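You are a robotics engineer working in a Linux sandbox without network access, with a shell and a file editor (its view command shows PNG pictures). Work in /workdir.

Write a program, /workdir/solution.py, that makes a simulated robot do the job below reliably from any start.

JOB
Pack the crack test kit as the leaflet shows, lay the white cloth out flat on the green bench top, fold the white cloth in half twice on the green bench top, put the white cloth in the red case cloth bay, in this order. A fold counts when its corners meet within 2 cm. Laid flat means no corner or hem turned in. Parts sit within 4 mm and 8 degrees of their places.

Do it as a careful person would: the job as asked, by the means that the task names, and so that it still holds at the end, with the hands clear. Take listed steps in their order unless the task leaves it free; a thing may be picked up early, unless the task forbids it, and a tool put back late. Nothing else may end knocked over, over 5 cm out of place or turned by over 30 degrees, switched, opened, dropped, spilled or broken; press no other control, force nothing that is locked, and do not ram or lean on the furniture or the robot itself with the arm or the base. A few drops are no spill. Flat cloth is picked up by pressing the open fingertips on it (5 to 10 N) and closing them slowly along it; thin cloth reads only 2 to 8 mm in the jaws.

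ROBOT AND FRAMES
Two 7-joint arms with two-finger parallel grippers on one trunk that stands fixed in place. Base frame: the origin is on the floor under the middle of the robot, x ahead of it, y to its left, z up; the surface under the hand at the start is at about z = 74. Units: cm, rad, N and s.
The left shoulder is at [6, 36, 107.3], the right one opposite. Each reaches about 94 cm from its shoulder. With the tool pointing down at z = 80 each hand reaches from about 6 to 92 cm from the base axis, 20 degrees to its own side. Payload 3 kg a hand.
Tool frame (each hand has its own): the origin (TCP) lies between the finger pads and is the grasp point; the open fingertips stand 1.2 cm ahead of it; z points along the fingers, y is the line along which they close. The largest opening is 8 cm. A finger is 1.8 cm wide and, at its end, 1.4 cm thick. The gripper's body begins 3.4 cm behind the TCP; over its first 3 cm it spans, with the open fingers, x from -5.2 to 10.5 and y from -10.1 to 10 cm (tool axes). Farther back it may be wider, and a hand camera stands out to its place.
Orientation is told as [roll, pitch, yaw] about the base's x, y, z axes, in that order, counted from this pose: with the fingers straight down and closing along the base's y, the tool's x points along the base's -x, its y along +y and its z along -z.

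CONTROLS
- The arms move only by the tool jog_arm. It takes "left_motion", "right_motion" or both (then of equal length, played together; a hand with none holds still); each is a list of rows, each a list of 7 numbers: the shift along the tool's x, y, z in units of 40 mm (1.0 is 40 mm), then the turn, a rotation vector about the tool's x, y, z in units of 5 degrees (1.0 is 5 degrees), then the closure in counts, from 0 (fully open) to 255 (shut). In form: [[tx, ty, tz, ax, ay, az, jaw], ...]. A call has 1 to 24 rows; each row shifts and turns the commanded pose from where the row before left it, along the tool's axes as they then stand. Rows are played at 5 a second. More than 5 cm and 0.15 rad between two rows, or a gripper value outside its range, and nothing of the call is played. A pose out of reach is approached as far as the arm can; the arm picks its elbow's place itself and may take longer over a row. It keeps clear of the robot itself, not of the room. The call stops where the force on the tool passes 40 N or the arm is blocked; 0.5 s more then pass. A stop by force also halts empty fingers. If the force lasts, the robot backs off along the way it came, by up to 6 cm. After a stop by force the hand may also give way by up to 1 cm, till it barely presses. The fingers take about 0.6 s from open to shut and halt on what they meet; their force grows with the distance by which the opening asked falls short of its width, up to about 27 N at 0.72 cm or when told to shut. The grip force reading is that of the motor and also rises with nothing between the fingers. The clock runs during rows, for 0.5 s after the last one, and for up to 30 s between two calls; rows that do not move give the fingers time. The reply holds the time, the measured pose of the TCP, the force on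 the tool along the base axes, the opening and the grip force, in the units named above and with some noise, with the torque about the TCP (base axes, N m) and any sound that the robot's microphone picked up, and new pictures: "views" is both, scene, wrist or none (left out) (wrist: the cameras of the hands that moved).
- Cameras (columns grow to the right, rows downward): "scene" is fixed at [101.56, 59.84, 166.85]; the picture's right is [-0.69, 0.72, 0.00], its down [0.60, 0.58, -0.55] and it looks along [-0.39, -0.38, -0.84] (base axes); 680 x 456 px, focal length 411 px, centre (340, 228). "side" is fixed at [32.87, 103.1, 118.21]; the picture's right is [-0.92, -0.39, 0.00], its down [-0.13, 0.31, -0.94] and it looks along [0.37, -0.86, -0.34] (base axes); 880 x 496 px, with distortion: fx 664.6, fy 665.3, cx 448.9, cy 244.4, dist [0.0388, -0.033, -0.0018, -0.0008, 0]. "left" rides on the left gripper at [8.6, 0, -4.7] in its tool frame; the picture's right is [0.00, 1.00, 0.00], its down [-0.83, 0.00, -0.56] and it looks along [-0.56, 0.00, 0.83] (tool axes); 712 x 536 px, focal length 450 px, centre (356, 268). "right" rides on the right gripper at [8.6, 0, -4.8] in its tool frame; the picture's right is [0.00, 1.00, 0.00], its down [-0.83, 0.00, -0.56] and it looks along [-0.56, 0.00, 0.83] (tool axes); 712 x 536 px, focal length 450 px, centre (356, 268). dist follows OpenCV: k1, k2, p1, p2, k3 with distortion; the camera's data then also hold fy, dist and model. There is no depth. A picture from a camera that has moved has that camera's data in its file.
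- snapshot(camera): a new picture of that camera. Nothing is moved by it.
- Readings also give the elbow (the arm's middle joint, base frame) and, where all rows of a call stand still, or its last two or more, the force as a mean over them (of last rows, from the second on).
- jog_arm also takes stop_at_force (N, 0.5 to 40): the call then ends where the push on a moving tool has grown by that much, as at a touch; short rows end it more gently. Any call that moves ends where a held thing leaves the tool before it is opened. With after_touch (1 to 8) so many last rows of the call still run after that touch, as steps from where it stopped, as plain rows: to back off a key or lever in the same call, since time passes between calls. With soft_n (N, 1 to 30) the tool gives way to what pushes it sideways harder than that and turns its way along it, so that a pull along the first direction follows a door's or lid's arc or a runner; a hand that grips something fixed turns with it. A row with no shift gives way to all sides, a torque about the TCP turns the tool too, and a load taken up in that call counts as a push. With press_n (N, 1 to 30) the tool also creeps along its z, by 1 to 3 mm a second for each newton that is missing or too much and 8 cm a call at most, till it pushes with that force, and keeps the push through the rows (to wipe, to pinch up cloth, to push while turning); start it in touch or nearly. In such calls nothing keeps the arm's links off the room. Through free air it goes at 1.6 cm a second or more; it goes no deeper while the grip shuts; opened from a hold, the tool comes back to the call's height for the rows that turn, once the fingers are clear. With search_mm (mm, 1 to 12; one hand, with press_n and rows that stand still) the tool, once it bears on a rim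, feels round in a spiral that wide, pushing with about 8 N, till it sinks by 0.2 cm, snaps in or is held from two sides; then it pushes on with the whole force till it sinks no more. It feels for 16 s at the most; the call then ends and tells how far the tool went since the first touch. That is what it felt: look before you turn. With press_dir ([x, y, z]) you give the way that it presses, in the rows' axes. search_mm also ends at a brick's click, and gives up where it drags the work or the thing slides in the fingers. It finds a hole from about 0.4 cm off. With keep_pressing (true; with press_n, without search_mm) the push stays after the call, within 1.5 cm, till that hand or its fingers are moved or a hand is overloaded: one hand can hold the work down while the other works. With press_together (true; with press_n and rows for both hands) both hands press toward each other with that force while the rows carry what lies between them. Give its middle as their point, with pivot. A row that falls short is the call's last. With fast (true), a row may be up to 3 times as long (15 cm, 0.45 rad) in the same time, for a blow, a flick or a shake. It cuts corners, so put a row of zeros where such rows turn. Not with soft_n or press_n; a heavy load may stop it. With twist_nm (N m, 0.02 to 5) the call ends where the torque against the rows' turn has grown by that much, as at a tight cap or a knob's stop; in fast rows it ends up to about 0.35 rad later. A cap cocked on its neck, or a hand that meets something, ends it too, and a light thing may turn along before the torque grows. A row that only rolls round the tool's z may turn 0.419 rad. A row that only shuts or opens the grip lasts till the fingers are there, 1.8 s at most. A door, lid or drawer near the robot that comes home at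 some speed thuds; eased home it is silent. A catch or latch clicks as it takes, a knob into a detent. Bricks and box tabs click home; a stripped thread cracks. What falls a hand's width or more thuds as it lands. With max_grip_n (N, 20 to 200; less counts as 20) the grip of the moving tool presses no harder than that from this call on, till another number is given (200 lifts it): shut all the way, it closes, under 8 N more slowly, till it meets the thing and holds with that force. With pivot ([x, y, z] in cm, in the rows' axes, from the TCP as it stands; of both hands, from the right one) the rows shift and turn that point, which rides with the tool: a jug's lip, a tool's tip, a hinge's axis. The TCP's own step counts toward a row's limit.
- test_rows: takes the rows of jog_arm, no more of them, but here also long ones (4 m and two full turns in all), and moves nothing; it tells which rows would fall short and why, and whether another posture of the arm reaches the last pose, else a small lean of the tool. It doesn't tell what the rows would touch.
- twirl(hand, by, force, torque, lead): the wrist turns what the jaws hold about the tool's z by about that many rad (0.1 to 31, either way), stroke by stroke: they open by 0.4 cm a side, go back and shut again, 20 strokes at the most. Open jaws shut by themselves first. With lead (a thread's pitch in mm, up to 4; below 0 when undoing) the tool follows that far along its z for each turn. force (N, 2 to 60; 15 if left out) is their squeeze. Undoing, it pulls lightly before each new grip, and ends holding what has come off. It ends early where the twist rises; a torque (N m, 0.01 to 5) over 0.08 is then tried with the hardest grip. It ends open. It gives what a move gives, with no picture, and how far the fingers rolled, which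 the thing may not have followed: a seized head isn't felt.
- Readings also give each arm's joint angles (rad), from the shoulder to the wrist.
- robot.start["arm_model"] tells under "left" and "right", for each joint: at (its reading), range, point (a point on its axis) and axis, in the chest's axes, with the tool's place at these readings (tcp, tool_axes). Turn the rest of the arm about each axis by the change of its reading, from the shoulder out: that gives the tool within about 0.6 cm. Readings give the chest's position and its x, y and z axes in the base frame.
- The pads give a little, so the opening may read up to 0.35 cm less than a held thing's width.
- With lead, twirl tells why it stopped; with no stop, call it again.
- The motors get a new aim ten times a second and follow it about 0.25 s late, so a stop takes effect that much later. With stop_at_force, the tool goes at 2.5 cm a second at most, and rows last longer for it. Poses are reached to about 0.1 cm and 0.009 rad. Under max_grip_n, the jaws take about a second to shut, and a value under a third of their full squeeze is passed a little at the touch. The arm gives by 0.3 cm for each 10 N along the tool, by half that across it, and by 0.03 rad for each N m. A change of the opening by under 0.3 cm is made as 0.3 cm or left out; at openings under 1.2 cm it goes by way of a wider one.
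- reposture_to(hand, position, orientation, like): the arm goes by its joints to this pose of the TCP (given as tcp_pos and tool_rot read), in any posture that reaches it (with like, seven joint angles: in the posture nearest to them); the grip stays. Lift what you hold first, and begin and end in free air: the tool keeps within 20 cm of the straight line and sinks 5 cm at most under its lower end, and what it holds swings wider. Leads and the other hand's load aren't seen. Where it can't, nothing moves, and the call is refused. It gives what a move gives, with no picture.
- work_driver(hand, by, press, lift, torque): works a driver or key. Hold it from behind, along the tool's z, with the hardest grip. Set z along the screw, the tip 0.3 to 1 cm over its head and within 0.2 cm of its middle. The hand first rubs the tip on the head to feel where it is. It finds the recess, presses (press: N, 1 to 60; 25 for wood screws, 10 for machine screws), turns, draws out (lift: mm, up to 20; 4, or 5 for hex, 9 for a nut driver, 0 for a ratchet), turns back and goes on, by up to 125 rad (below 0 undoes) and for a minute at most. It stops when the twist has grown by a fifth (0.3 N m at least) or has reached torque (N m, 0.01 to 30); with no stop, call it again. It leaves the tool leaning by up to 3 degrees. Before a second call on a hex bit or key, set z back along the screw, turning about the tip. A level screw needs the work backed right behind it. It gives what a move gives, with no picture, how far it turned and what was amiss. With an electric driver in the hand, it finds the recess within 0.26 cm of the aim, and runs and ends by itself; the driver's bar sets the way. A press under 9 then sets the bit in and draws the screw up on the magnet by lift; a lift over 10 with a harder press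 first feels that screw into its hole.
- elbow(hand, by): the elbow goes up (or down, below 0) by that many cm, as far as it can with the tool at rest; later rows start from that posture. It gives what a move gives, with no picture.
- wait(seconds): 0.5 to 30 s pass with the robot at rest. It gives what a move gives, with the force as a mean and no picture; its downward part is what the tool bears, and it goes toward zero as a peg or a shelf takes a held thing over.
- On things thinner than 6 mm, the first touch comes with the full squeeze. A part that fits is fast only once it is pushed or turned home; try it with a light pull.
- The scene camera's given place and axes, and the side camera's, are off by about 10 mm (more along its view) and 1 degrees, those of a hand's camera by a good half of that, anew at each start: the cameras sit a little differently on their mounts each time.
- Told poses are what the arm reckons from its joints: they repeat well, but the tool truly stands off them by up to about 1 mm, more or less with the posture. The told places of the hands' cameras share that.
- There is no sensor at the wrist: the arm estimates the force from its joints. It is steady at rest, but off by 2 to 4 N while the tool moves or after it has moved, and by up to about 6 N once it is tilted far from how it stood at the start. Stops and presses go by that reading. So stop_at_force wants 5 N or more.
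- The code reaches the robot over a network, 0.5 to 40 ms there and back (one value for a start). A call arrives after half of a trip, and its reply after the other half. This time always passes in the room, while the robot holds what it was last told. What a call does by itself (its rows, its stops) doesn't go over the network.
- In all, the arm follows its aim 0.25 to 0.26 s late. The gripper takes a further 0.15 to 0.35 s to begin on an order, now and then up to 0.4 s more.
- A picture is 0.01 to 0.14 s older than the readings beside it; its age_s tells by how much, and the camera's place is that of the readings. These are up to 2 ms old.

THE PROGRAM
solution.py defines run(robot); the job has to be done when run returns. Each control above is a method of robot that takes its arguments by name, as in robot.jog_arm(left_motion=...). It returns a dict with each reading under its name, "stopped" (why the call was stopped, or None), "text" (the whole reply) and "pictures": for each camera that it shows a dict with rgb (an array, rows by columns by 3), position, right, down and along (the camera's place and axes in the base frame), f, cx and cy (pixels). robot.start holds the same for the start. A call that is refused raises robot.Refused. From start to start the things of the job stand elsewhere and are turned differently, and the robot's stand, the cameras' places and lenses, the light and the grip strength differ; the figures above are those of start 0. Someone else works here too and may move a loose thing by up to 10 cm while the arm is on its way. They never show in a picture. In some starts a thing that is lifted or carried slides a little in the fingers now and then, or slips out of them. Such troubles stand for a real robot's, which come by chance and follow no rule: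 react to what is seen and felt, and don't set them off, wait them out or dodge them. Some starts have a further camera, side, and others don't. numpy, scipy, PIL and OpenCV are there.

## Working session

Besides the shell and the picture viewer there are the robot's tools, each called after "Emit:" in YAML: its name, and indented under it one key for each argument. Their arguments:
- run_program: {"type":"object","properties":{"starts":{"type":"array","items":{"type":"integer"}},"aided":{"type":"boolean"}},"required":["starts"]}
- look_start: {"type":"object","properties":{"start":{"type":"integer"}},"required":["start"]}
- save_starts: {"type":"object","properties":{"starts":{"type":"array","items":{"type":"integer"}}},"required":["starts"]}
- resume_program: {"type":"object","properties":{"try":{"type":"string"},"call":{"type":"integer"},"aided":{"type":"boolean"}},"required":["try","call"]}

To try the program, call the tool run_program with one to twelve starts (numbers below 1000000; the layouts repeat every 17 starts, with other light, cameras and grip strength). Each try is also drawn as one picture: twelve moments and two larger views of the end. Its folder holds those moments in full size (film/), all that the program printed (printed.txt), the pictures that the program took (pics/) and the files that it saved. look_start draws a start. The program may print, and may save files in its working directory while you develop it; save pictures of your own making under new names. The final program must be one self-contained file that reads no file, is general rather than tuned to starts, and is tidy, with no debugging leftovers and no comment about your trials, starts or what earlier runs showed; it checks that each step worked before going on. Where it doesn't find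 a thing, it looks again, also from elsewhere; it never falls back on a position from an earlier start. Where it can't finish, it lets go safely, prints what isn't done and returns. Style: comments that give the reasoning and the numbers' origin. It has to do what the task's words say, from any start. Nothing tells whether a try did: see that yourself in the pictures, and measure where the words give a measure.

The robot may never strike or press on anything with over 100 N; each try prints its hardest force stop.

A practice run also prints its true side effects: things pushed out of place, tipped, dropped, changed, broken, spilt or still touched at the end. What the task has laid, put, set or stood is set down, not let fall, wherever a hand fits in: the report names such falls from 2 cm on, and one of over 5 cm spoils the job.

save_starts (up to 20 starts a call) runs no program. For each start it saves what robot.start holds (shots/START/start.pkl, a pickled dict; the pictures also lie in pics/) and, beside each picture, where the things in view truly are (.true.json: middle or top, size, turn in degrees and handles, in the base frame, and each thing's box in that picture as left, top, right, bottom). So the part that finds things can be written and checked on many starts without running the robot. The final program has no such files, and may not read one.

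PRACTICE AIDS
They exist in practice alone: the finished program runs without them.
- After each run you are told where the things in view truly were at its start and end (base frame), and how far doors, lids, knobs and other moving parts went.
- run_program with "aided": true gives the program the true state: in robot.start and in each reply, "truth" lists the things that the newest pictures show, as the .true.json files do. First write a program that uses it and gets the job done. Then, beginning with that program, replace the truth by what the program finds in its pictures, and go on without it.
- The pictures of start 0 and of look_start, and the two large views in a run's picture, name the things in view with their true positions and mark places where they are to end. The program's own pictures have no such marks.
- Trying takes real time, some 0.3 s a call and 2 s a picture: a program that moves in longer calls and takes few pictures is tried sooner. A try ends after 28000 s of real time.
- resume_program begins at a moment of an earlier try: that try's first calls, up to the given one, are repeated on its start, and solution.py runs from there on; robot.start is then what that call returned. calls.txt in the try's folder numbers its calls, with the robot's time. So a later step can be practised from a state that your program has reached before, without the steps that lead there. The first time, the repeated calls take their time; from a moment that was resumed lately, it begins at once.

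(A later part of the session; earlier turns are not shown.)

Emit:
run_program:
  starts: [227,228,229,230,231,232,233,234,235,236,237,238]
  aided: false

```text
start 227: the program ran to its end; ended at 491 s after 246 calls; force stops 0; side effects: none; picture: runs/073_start227/film.png
truly, at the start (base frame, cm): blue cleaner can middle [54.0, 9.9, 81.5], turned -49.0 degrees; red dye can middle [42.7, 7.0, 81.5], turned -95.0 degrees; white developer can middle [77.5, 7.0, 81.5], turned 131.0 degrees; inspection torch middle [63.5, 9.3, 79.6], turned -114.0 degrees; stand magnifier middle [58.0, 0.5, 76.3], turned 123.0 degrees; brass block brush middle [49.6, -3.9, 76.0], turned -47.0 degrees; white cloth middle [62.0, -27.8, 74.6], its own corners [[50.6, -28.3, 74.2], [45.9, -45.3, 74.1], [75.9, -29.8, 74.1], [78.2, -8.7, 74.1]], 54% lying open; green bench top top [70.5, 5.0, 74.0], turned -90.0 degrees; red case cloth bay top [55.9, 38.8, 74.4], turned -90.0 degrees; red case middle [60.5, 35.0, 76.4], turned -90.0 degrees
truly, at the end (base frame, cm): blue cleaner can middle [72.5, 45.5, 81.9], turned -51.0 degrees; red dye can middle [72.6, 35.9, 81.9], turned -96.0 degrees; white developer can middle [72.6, 26.4, 81.9], turned 129.0 degrees; inspection torch middle [64.8, 23.7, 80.0], turned -115.0 degrees; stand magnifier middle [58.6, 23.6, 76.7], turned 111.0 degrees; brass block brush middle [49.7, 23.7, 76.4], turned -90.0 degrees; white cloth middle [55.3, 40.0, 74.8], its own corners [[63.1, 30.7, 74.9], [62.6, 29.3, 74.5], [62.8, 29.4, 74.6], [62.1, 30.1, 74.9]], 27% lying open; green bench top top [70.5, 5.0, 74.0], turned -90.0 degrees; red case cloth bay top [55.9, 38.9, 74.4], turned -90.0 degrees

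start 228: the program ran to its end; ended at 542 s after 282 calls; force stops 0; side effects: none; picture: runs/073_start228/film.png
truly, at the start (base frame, cm): blue cleaner can middle [54.9, -1.2, 81.5], turned 86.0 degrees; red dye can middle [69.6, -4.2, 81.5], turned 13.0 degrees; white developer can middle [69.9, 4.8, 81.5], turned 13.0 degrees; inspection torch middle [62.4, 0.1, 79.6], turned -160.0 degrees; stand magnifier middle [77.1, -6.0, 76.3], turned -165.0 degrees; brass block brush middle [45.8, 2.7, 76.0], turned -33.0 degrees; white cloth middle [61.4, -36.5, 74.6], its own corners [[50.0, -37.2, 74.2], [45.7, -54.3, 74.1], [75.2, -38.2, 74.1], [77.2, -17.1, 74.1]], 54% lying open; green bench top top [65.5, -5.0, 74.0], turned -90.0 degrees; red case cloth bay top [50.9, 28.8, 74.4], turned -90.0 degrees; red case middle [55.5, 25.0, 76.4], turned -90.0 degrees; test kit leaflet middle [83.9, 32.5, 87.3], turned -91.0 degrees
truly, at the end (base frame, cm): blue cleaner can middle [67.5, 35.5, 81.9], turned 86.0 degrees; red dye can middle [67.4, 25.9, 81.9], turned 6.0 degrees; white developer can middle [67.5, 16.4, 81.9], turned 13.0 degrees; inspection torch middle [59.8, 13.6, 80.0], turned -148.0 degrees; stand magnifier middle [53.4, 13.6, 76.7], turned 172.0 degrees; brass block brush middle [44.4, 13.7, 76.5], turned -90.0 degrees; white cloth middle [50.5, 29.5, 74.8], its own corners [[60.2, 21.3, 74.5], [57.4, 19.2, 74.5], [57.7, 19.4, 74.6], [57.7, 19.0, 74.7]], 28% lying open; green bench top top [65.5, -5.0, 74.0], turned -90.0 degrees; red case cloth bay top [50.9, 28.8, 74.4], turned -90.0 degrees

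start 229: the program ran to its end; ended at 550 s after 274 calls; force stops 0; side effects: none; picture: runs/073_start229/film.png
truly, at the start (base frame, cm): blue cleaner can middle [53.9, 13.1, 81.5], turned 120.0 degrees; red dye can middle [63.8, 7.8, 81.5], turned -47.0 degrees; white developer can middle [62.3, -0.2, 81.5], turned -178.0 degrees; inspection torch middle [72.0, 5.9, 79.6], turned -177.0 degrees; stand magnifier middle [77.5, -2.4, 76.3], turned 78.0 degrees; brass block brush middle [50.5, 0.2, 76.0], turned 30.0 degrees; white cloth middle [65.1, -22.1, 74.6], its own corners [[53.8, -20.7, 74.2], [46.1, -36.3, 74.1], [78.3, -26.7, 74.1], [84.5, -6.4, 74.1]], 53% lying open; green bench top top [75.5, 5.0, 74.0], turned -90.0 degrees; red case cloth bay top [60.9, 38.8, 74.4], turned -90.0 degrees; red case middle [65.5, 35.0, 76.4], turned -90.0 degrees
truly, at the end (base frame, cm): blue cleaner can middle [77.6, 45.5, 81.9], turned 121.0 degrees; red dye can middle [77.6, 35.9, 81.9], turned -50.0 degrees; white developer can middle [77.5, 26.4, 81.9], turned -179.0 degrees; inspection torch middle [69.7, 23.7, 80.0], turned -177.0 degrees; stand magnifier middle [63.4, 23.6, 76.7], turned 89.0 degrees; brass block brush middle [54.7, 23.6, 76.4], turned 90.0 degrees; white cloth middle [60.8, 38.8, 74.8], its own corners [[70.2, 29.8, 74.6], [68.7, 29.9, 74.5], [68.4, 29.3, 74.6], [69.6, 29.3, 74.5]], 26% lying open; green bench top top [75.5, 5.0, 74.0], turned -90.0 degrees; red case cloth bay top [60.9, 38.9, 74.4], turned -90.0 degrees

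start 230: the program ran to its end; ended at 666 s after 329 calls; force stops 0; side effects: none; picture: runs/073_start230/film.png
truly, at the start (base frame, cm): blue cleaner can middle [61.4, 10.8, 81.5], turned 91.0 degrees; red dye can middle [79.9, 11.9, 81.5], turned 121.0 degrees; white developer can middle [71.2, 11.0, 81.5], turned 120.0 degrees; inspection torch middle [88.5, 1.8, 79.6], turned -67.0 degrees; stand magnifier middle [67.5, 3.4, 76.3], turned 27.0 degrees; brass block brush middle [48.7, 9.9, 76.0], turned -102.0 degrees; white cloth middle [62.0, -27.2, 74.6], its own corners [[50.7, -25.7, 74.2], [43.2, -41.7, 74.1], [75.2, -31.6, 74.1], [81.2, -11.2, 74.1]], 54% lying open; green bench top top [70.5, 5.0, 74.0], turned -90.0 degrees; red case cloth bay top [55.9, 38.8, 74.4], turned -90.0 degrees; red case middle [60.5, 35.0, 76.4], turned -90.0 degrees; test kit leaflet middle [91.3, 39.2, 87.3], turned -87.0 degrees
truly, at the end (base frame, cm): blue cleaner can middle [72.6, 45.5, 81.9], turned 91.0 degrees; red dye can middle [72.5, 35.9, 81.9], turned 98.0 degrees; white developer can middle [72.6, 26.4, 81.9], turned 120.0 degrees; inspection torch middle [64.7, 23.7, 80.0], turned -78.0 degrees; stand magnifier middle [58.5, 23.5, 76.7], turned 28.0 degrees; brass block brush middle [49.6, 23.6, 76.4], turned -90.0 degrees; white cloth middle [55.2, 39.9, 74.8], its own corners [[63.1, 30.6, 74.8], [63.1, 29.7, 74.5], [63.3, 29.9, 74.6], [61.8, 29.8, 74.8]], 26% lying open; green bench top top [70.5, 5.0, 74.0], turned -90.0 degrees; red case cloth bay top [55.9, 38.8, 74.4], turned -90.0 degrees

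start 231: the program ran to its end; ended at 1572 s after 663 calls; force stops 0; side effects: none; picture: runs/073_start231/film.png
truly, at the start (base frame, cm): blue cleaner can middle [46.1, -1.8, 81.5], turned 44.0 degrees; red dye can middle [36.8, -11.2, 81.5], turned -18.0 degrees; white developer can middle [59.7, 1.7, 81.5], turned 50.0 degrees; inspection torch middle [45.9, 5.9, 79.6], turned 58.0 degrees; stand magnifier middle [54.5, -10.5, 76.3], turned 14.0 degrees; brass block brush middle [35.8, 2.9, 76.0], turned 47.0 degrees; white cloth middle [57.4, -35.6, 74.6], its own corners [[47.4, -29.9, 74.2], [34.4, -41.8, 74.1], [68.0, -44.5, 74.1], [81.2, -28.0, 74.1]], 54% lying open; green bench top top [60.5, -5.0, 74.0], turned -90.0 degrees; red case cloth bay top [45.9, 28.8, 74.4], turned -90.0 degrees; red case middle [50.5, 25.0, 76.4], turned -90.0 degrees; test kit leaflet middle [80.9, 36.3, 87.3], turned -90.0 degrees
truly, at the end (base frame, cm): blue cleaner can middle [62.6, 35.5, 81.9], turned 21.0 degrees; red dye can middle [62.5, 26.0, 81.9], turned -18.0 degrees; white developer can middle [62.6, 16.4, 81.9], turned 50.0 degrees; inspection torch middle [54.7, 13.7, 80.0], turned 70.0 degrees; stand magnifier middle [48.6, 13.5, 76.7], turned 14.0 degrees; brass block brush middle [39.5, 13.7, 76.5], turned 90.0 degrees; white cloth middle [46.3, 30.3, 74.9], its own corners [[57.4, 22.7, 75.2], [55.2, 22.0, 74.6], [53.5, 20.3, 74.8], [54.1, 20.8, 74.5]], 28% lying open; green bench top top [60.5, -5.0, 74.0], turned -90.0 degrees; red case cloth bay top [45.9, 28.8, 74.4], turned -90.0 degrees
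Not done: the corners of the folded cloth do not meet.

start 232: the program ran to its end; ended at 661 s after 319 calls; force stops 0; side effects: none; picture: runs/073_start232/film.png
truly, at the start (base frame, cm): blue cleaner can middle [53.0, -1.3, 81.5], turned 112.0 degrees; red dye can middle [74.9, -15.7, 81.5], turned 174.0 degrees; white developer can middle [67.5, -6.1, 81.5], turned 19.0 degrees; inspection torch middle [44.6, -13.0, 79.6], turned 113.0 degrees; stand magnifier middle [54.1, -12.1, 76.3], turned 167.0 degrees; brass block brush middle [75.2, -3.6, 76.0], turned 17.0 degrees; white cloth middle [65.3, -37.2, 74.6], its own corners [[54.1, -34.5, 74.2], [44.9, -49.4, 74.2], [77.9, -43.1, 74.1], [86.2, -23.5, 74.1]], 54% lying open; green bench top top [70.5, -10.0, 74.0], turned -90.0 degrees; red case cloth bay top [55.9, 23.8, 74.4], turned -90.0 degrees; red case middle [60.5, 20.0, 76.4], turned -90.0 degrees; test kit leaflet middle [91.0, 25.3, 87.3], turned -92.0 degrees
truly, at the end (base frame, cm): blue cleaner can middle [72.5, 30.6, 81.9], turned 127.0 degrees; red dye can middle [72.4, 21.1, 81.9], turned -140.0 degrees; white developer can middle [72.5, 11.5, 81.9], turned 19.0 degrees; inspection torch middle [64.8, 8.6, 80.0], turned 147.0 degrees; stand magnifier middle [58.5, 8.5, 76.7], turned 168.0 degrees; brass block brush middle [49.6, 8.6, 76.4], turned 91.0 degrees; white cloth middle [55.5, 25.0, 74.8], its own corners [[63.6, 15.5, 75.6], [63.8, 15.2, 74.5], [63.4, 14.9, 75.2], [62.7, 15.1, 75.3]], 26% lying open; green bench top top [70.5, -10.0, 74.0], turned -90.0 degrees; red case cloth bay top [55.9, 23.9, 74.4], turned -90.0 degrees

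start 233: the program ran to its end; ended at 549 s after 275 calls; force stops 0; side effects: none; picture: runs/073_start233/film.png
truly, at the start (base frame, cm): blue cleaner can middle [54.0, -1.4, 81.5], turned -66.0 degrees; red dye can middle [54.6, 13.9, 81.5], turned -123.0 degrees; white developer can middle [75.8, 12.4, 81.5], turned -15.0 degrees; inspection torch middle [85.8, 9.1, 79.6], turned 121.0 degrees; stand magnifier middle [64.3, 3.7, 76.3], turned -21.0 degrees; brass block brush middle [55.1, 5.8, 76.0], turned 104.0 degrees; white cloth middle [61.6, -25.0, 74.6], its own corners [[50.8, -21.2, 74.2], [40.0, -35.1, 74.1], [73.5, -32.0, 74.1], [83.8, -13.5, 74.1]], 54% lying open; green bench top top [70.5, 5.0, 74.0], turned -90.0 degrees; red case cloth bay top [55.9, 38.8, 74.4], turned -90.0 degrees; red case middle [60.5, 35.0, 76.4], turned -90.0 degrees
truly, at the end (base frame, cm): blue cleaner can middle [72.5, 45.5, 81.9], turned -64.0 degrees; red dye can middle [72.5, 36.0, 81.9], turned -121.0 degrees; white developer can middle [72.6, 26.4, 81.9], turned -15.0 degrees; inspection torch middle [64.7, 23.7, 80.0], turned 121.0 degrees; stand magnifier middle [58.5, 23.7, 76.7], turned -15.0 degrees; brass block brush middle [49.6, 23.7, 76.5], turned 90.0 degrees; white cloth middle [55.5, 39.3, 74.8], its own corners [[64.5, 31.0, 74.7], [63.9, 29.8, 74.5], [63.3, 29.3, 74.9], [62.6, 29.1, 75.3]], 26% lying open; green bench top top [70.5, 5.0, 74.0], turned -90.0 degrees; red case cloth bay top [55.9, 38.9, 74.4], turned -90.0 degrees

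start 234: the program ran to its end; ended at 592 s after 341 calls; force stops 0; side effects: none; picture: runs/073_start234/film.png
truly, at the start (base frame, cm): blue cleaner can middle [36.2, -4.9, 81.5], turned -161.0 degrees; red dye can middle [50.0, -5.0, 81.5], turned 68.0 degrees; white developer can middle [77.5, -0.8, 81.5], turned -74.0 degrees; inspection torch middle [65.8, -2.4, 79.6], turned -8.0 degrees; stand magnifier middle [69.4, -14.0, 76.3], turned -15.0 degrees; brass block brush middle [49.4, -16.4, 76.0], turned 116.0 degrees; white cloth middle [50.4, -37.6, 74.6], its own corners [[39.1, -35.7, 74.2], [31.2, -51.5, 74.1], [63.5, -42.4, 74.1], [70.1, -22.2, 74.1]], 54% lying open; green bench top top [60.5, -10.0, 74.0], turned -90.0 degrees; red case cloth bay top [45.9, 23.8, 74.4], turned -90.0 degrees; red case middle [50.5, 20.0, 76.4], turned -90.0 degrees; test kit leaflet middle [79.3, 27.2, 87.3], turned -89.0 degrees
truly, at the end (base frame, cm): blue cleaner can middle [62.6, 30.4, 81.9], turned -161.0 degrees; red dye can middle [62.6, 20.9, 81.9], turned 68.0 degrees; white developer can middle [62.6, 11.4, 81.9], turned -74.0 degrees; inspection torch middle [54.7, 8.6, 80.0], turned -6.0 degrees; stand magnifier middle [48.4, 8.7, 76.7], turned -14.0 degrees; brass block brush middle [39.8, 8.5, 76.4], turned 90.0 degrees; white cloth middle [46.0, 24.3, 74.8], its own corners [[54.7, 16.0, 75.6], [54.5, 14.8, 74.5], [54.8, 14.2, 74.6], [53.9, 15.4, 75.3]], 27% lying open; green bench top top [60.5, -10.0, 74.0], turned -90.0 degrees; red case cloth bay top [45.9, 23.8, 74.4], turned -90.0 degrees

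start 235: the program ran to its end; ended at 470 s after 242 calls; force stops 0; side effects: none; picture: runs/073_start235/film.png
truly, at the start (base frame, cm): blue cleaner can middle [47.8, 9.8, 81.5], turned -33.0 degrees; red dye can middle [28.6, -4.8, 81.5], turned 111.0 degrees; white developer can middle [57.6, 8.9, 81.5], turned 161.0 degrees; inspection torch middle [46.4, -5.0, 79.6], turned -57.0 degrees; stand magnifier middle [31.2, 6.5, 76.3], turned 35.0 degrees; brass block brush middle [38.3, 2.7, 76.0], turned -9.0 degrees; white cloth middle [51.3, -22.9, 74.6], its own corners [[40.0, -21.6, 74.2], [32.4, -37.3, 74.1], [64.5, -27.2, 74.1], [70.5, -6.8, 74.1]], 54% lying open; green bench top top [55.5, 5.0, 74.0], turned -90.0 degrees; red case cloth bay top [40.9, 38.8, 74.4], turned -90.0 degrees; test kit leaflet middle [74.3, 44.5, 87.3], turned -91.0 degrees; red case middle [45.5, 35.0, 76.4], turned -90.0 degrees
truly, at the end (base frame, cm): blue cleaner can middle [57.6, 45.5, 81.9], turned -11.0 degrees; red dye can middle [57.5, 35.9, 81.9], turned 113.0 degrees; white developer can middle [57.6, 26.4, 81.9], turned 160.0 degrees; inspection torch middle [49.7, 23.6, 80.0], turned -33.0 degrees; stand magnifier middle [43.6, 23.6, 76.7], turned 34.0 degrees; brass block brush middle [34.6, 23.7, 76.5], turned 91.0 degrees; white cloth middle [41.0, 39.8, 74.8], its own corners [[49.6, 31.5, 75.0], [49.4, 29.7, 74.5], [49.8, 29.8, 74.6], [48.8, 30.8, 74.8]], 27% lying open; green bench top top [55.5, 5.0, 74.0], turned -90.0 degrees; red case cloth bay top [40.9, 38.9, 74.4], turned -90.0 degrees; red case middle [45.5, 35.0, 76.4], turned -90.0 degrees

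start 236: the program ran to its end; ended at 493 s after 250 calls; force stops 0; side effects: none; picture: runs/073_start236/film.png
truly, at the start (base frame, cm): blue cleaner can middle [51.5, 18.0, 81.5], turned -11.0 degrees; red dye can middle [56.6, 4.2, 81.5], turned 56.0 degrees; white developer can middle [76.7, 16.5, 81.5], turned 130.0 degrees; inspection torch middle [65.5, 19.1, 79.6], turned 94.0 degrees; stand magnifier middle [48.1, 8.2, 76.3], turned 114.0 degrees; brass block brush middle [70.7, 7.7, 76.0], turned -67.0 degrees; white cloth middle [60.2, -17.9, 74.6], its own corners [[48.9, -16.2, 74.2], [41.0, -32.0, 74.1], [73.3, -22.6, 74.1], [79.7, -2.3, 74.1]], 53% lying open; green bench top top [65.5, 10.0, 74.0], turned -90.0 degrees; red case cloth bay top [50.9, 43.8, 74.4], turned -90.0 degrees; red case middle [55.5, 40.0, 76.4], turned -90.0 degrees; test kit leaflet middle [84.2, 51.2, 87.3], turned -92.0 degrees
truly, at the end (base frame, cm): blue cleaner can middle [67.5, 50.4, 81.9], turned 4.0 degrees; red dye can middle [67.5, 40.9, 81.9], turned 59.0 degrees; white developer can middle [67.5, 31.4, 81.9], turned 130.0 degrees; inspection torch middle [59.8, 28.7, 80.0], turned 94.0 degrees; stand magnifier middle [53.4, 28.6, 76.7], turned 114.0 degrees; brass block brush middle [44.6, 28.7, 76.4], turned -90.0 degrees; white cloth middle [50.4, 45.2, 74.8], its own corners [[58.2, 36.4, 74.9], [59.0, 34.8, 74.5], [59.0, 35.2, 74.9], [55.6, 34.9, 74.8]], 27% lying open; green bench top top [65.5, 10.0, 74.0], turned -90.0 degrees; red case cloth bay top [50.9, 43.9, 74.4], turned -90.0 degrees; red case middle [55.5, 40.0, 76.4], turned -90.0 degrees

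start 237: the program ran to its end; ended at 557 s after 289 calls; force stops 0; side effects: none; picture: runs/073_start237/film.png
truly, at the start (base frame, cm): blue cleaner can middle [46.8, -1.9, 81.5], turned 161.0 degrees; red dye can middle [62.2, 6.4, 81.5], turned 62.0 degrees; white developer can middle [79.2, -1.1, 81.5], turned -156.0 degrees; inspection torch middle [54.9, -10.1, 79.6], turned 177.0 degrees; stand magnifier middle [70.6, -8.3, 76.3], turned -158.0 degrees; brass block brush middle [73.1, 8.8, 76.0], turned -126.0 degrees; white cloth middle [63.9, -31.1, 74.6], its own corners [[52.7, -28.3, 74.2], [43.5, -43.4, 74.1], [76.5, -37.0, 74.1], [84.8, -17.4, 74.1]], 54% lying open; green bench top top [70.5, 0.0, 74.0], turned -90.0 degrees; red case cloth bay top [55.9, 33.8, 74.4], turned -90.0 degrees; red case middle [60.5, 30.0, 76.4], turned -90.0 degrees
truly, at the end (base frame, cm): blue cleaner can middle [72.6, 40.4, 81.9], turned 161.0 degrees; red dye can middle [72.5, 30.9, 81.9], turned 51.0 degrees; white developer can middle [72.5, 21.5, 81.9], turned -157.0 degrees; inspection torch middle [64.7, 18.6, 80.0], turned -160.0 degrees; stand magnifier middle [58.5, 18.6, 76.7], turned -134.0 degrees; brass block brush middle [49.7, 18.7, 76.4], turned -90.0 degrees; white cloth middle [55.4, 34.5, 74.8], its own corners [[64.6, 26.2, 74.5], [63.1, 24.5, 74.5], [63.2, 24.9, 74.7], [61.6, 23.4, 75.2]], 27% lying open; green bench top top [70.5, 0.0, 74.0], turned -90.0 degrees; red case cloth bay top [55.9, 33.9, 74.4], turned -90.0 degrees

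start 238: the program ran to its end; ended at 501 s after 253 calls; force stops 1, the hardest at 40 N; side effects: none; picture: runs/073_start238/film.png
truly, at the start (base frame, cm): blue cleaner can middle [62.3, -3.9, 81.5], turned 177.0 degrees; red dye can middle [53.9, 6.2, 81.5], turned 50.0 degrees; white developer can middle [69.1, 4.5, 81.5], turned 162.0 degrees; inspection torch middle [83.4, 5.4, 79.6], turned -112.0 degrees; stand magnifier middle [79.1, 14.3, 76.3], turned 12.0 degrees; brass block brush middle [61.7, 12.3, 76.0], turned 2.0 degrees; white cloth middle [64.5, -20.3, 74.6], its own corners [[53.1, -20.0, 74.2], [47.1, -36.6, 74.1], [78.0, -23.4, 74.1], [82.1, -2.6, 74.1]], 54% lying open; green bench top top [70.5, 5.0, 74.0], turned -90.0 degrees; red case cloth bay top [55.9, 38.8, 74.4], turned -90.0 degrees; red case middle [60.5, 35.0, 76.4], turned -90.0 degrees
truly, at the end (base frame, cm): blue cleaner can middle [72.5, 45.6, 81.9], turned 177.0 degrees; red dye can middle [72.6, 36.0, 81.9], turned 50.0 degrees; white developer can middle [72.6, 26.6, 81.9], turned 162.0 degrees; inspection torch middle [64.7, 23.7, 80.0], turned -113.0 degrees; stand magnifier middle [58.6, 23.7, 76.7], turned -69.0 degrees; brass block brush middle [49.7, 23.6, 76.4], turned -90.0 degrees; white cloth middle [55.7, 39.1, 74.8], its own corners [[64.1, 30.5, 74.9], [63.4, 28.6, 74.5], [63.8, 29.0, 74.7], [63.4, 30.1, 74.8]], 26% lying open; green bench top top [70.5, 5.0, 74.0], turned -90.0 degrees; red case cloth bay top [55.9, 38.9, 74.4], turned -90.0 degrees
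```

```bash
cd /workdir && python3 - <<'E'
import numpy as np, itertools
C={227:[[63.1,30.7,74.9],[62.6,29.3,74.5],[62.8,29.4,74.6],[62.1,30.1,74.9]],
228:[[60.2,21.3,74.5],[57.4,19.2,74.5],[57.7,19.4,74.6],[57.7,19.0,74.7]],
229:[[70.2,29.8,74.6],[68.7,29.9,74.5],[68.4,29.3,74.6],[69.6,29.3,74.5]],
230:[[63.1,30.6,74.8],[63.1,29.7,74.5],[63.3,29.9,74.6],[61.8,29.8,74.8]],
231:[[57.4,22.7,75.2],[55.2,22.0,74.6],[53.5,20.3,74.8],[54.1,20.8,74.5]],
232:[[63.6,15.5,75.6],[63.8,15.2,74.5],[63.4,14.9,75.2],[62.7,15.1,75.3]],
233:[[64.5,31.0,74.7],[63.9,29.8,74.5],[63.3,29.3,74.9],[62.6,29.1,75.3]],
234:[[54.7,16.0,75.6],[54.5,14.8,74.5],[54.8,14.2,74.6],[53.9,15.4,75.3]],
235:[[49.6,31.5,75.0],[49.4,29.7,74.5],[49.8,29.8,74.6],[48.8,30.8,74.8]],
236:[[58.2,36.4,74.9],[59.0,34.8,74.5],[59.0,35.2,74.9],[55.6,34.9,74.8]],
237:[[64.6,26.2,74.5],[63.1,24.5,74.5],[63.2,24.9,74.7],[61.6,23.4,75.2]],
238:[[64.1,30.5,74.9],[63.4,28.6,74.5],[63.8,29.0,74.7],[63.4,30.1,74.8]]}
for k,c in C.items():
    c=np.array(c)
    d=max(np.linalg.norm(a-b) for a,b in itertools.combinations(c,2))
    d2=max(np.linalg.norm((a-b)[:2]) for a,b in itertools.combinations(c,2))
    m=np.linalg.norm(c-c.mean(0),axis=1).max()
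    A,B,Cc,D=c
    print(k,'3d %.2f 2d %.2f centroid %.2f'%(d,d2,m),'A-B',(A-B)[:2].round(1),'D-C',(D-Cc)[:2].round(1),'A-D',(A-D)[:2].round(1),'B-C',(B-Cc)[:2].round(1))
E
for s in 227 228 229 230 231 232 233 234 235 236 237 238; do echo "== $s"; head -c 600 runs/073_start$s/printed.txt; done
```

```text
227 3d 1.54 2d 1.49 centroid 0.96 A-B [0.5 1.4] D-C [-0.7  0.7] A-D [1.  0.6] B-C [-0.2 -0.1]
228 3d 3.50 2d 3.50 centroid 2.51 A-B [2.8 2.1] D-C [ 0.  -0.4] A-D [2.5 2.3] B-C [-0.3 -0.2]
229 3d 1.87 2d 1.87 centroid 1.00 A-B [ 1.5 -0.1] D-C [1.2 0. ] A-D [0.6 0.5] B-C [0.3 0.6]
230 3d 1.53 2d 1.53 centroid 1.05 A-B [0.  0.9] D-C [-1.5 -0.1] A-D [1.3 0.8] B-C [-0.2 -0.2]
231 3d 4.60 2d 4.58 centroid 2.70 A-B [2.2 0.7] D-C [0.6 0.5] A-D [3.3 1.9] B-C [1.7 1.7]
232 3d 1.36 2d 1.10 centroid 0.78 A-B [-0.2  0.3] D-C [-0.7  0.2] A-D [0.9 0.4] B-C [0.4 0.3]
233 3d 2.75 2d 2.69 centroid 1.52 A-B [0.6 1.2] D-C [-0.7 -0.2] A-D [1.9 1.9] B-C [0.6 0.5]
234 3d 2.06 2d 1.80 centroid 1.10 A-B [0.2 1.2] D-C [-0.9  1.2] A-D [0.8 0.6] B-C [-0.3  0.6]
235 3d 1.88 2d 1.81 centroid 1.10 A-B [0.2 1.8] D-C [-1.  1.] A-D [0.8 0.7] B-C [-0.4 -0.1]
236 3d 3.41 2d 3.41 centroid 2.39 A-B [-0.8  1.6] D-C [-3.4 -0.3] A-D [2.6 1.5] B-C [ 0.  -0.4]
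237 3d 4.16 2d 4.10 centroid 2.09 A-B [1.5 1.7] D-C [-1.6 -1.5] A-D [3.  2.8] B-C [-0.1 -0.4]
238 3d 2.06 2d 2.02 centroid 1.06 A-B [0.7 1.9] D-C [-0.4  1.1] A-D [0.7 0.4] B-C [-0.4 -0.4]
== 227
== 228
== 229
== 230
== 231
Not done: the corners of the folded cloth do not meet.
== 232
== 233
== 234
== 235
== 236
== 237
== 238
```

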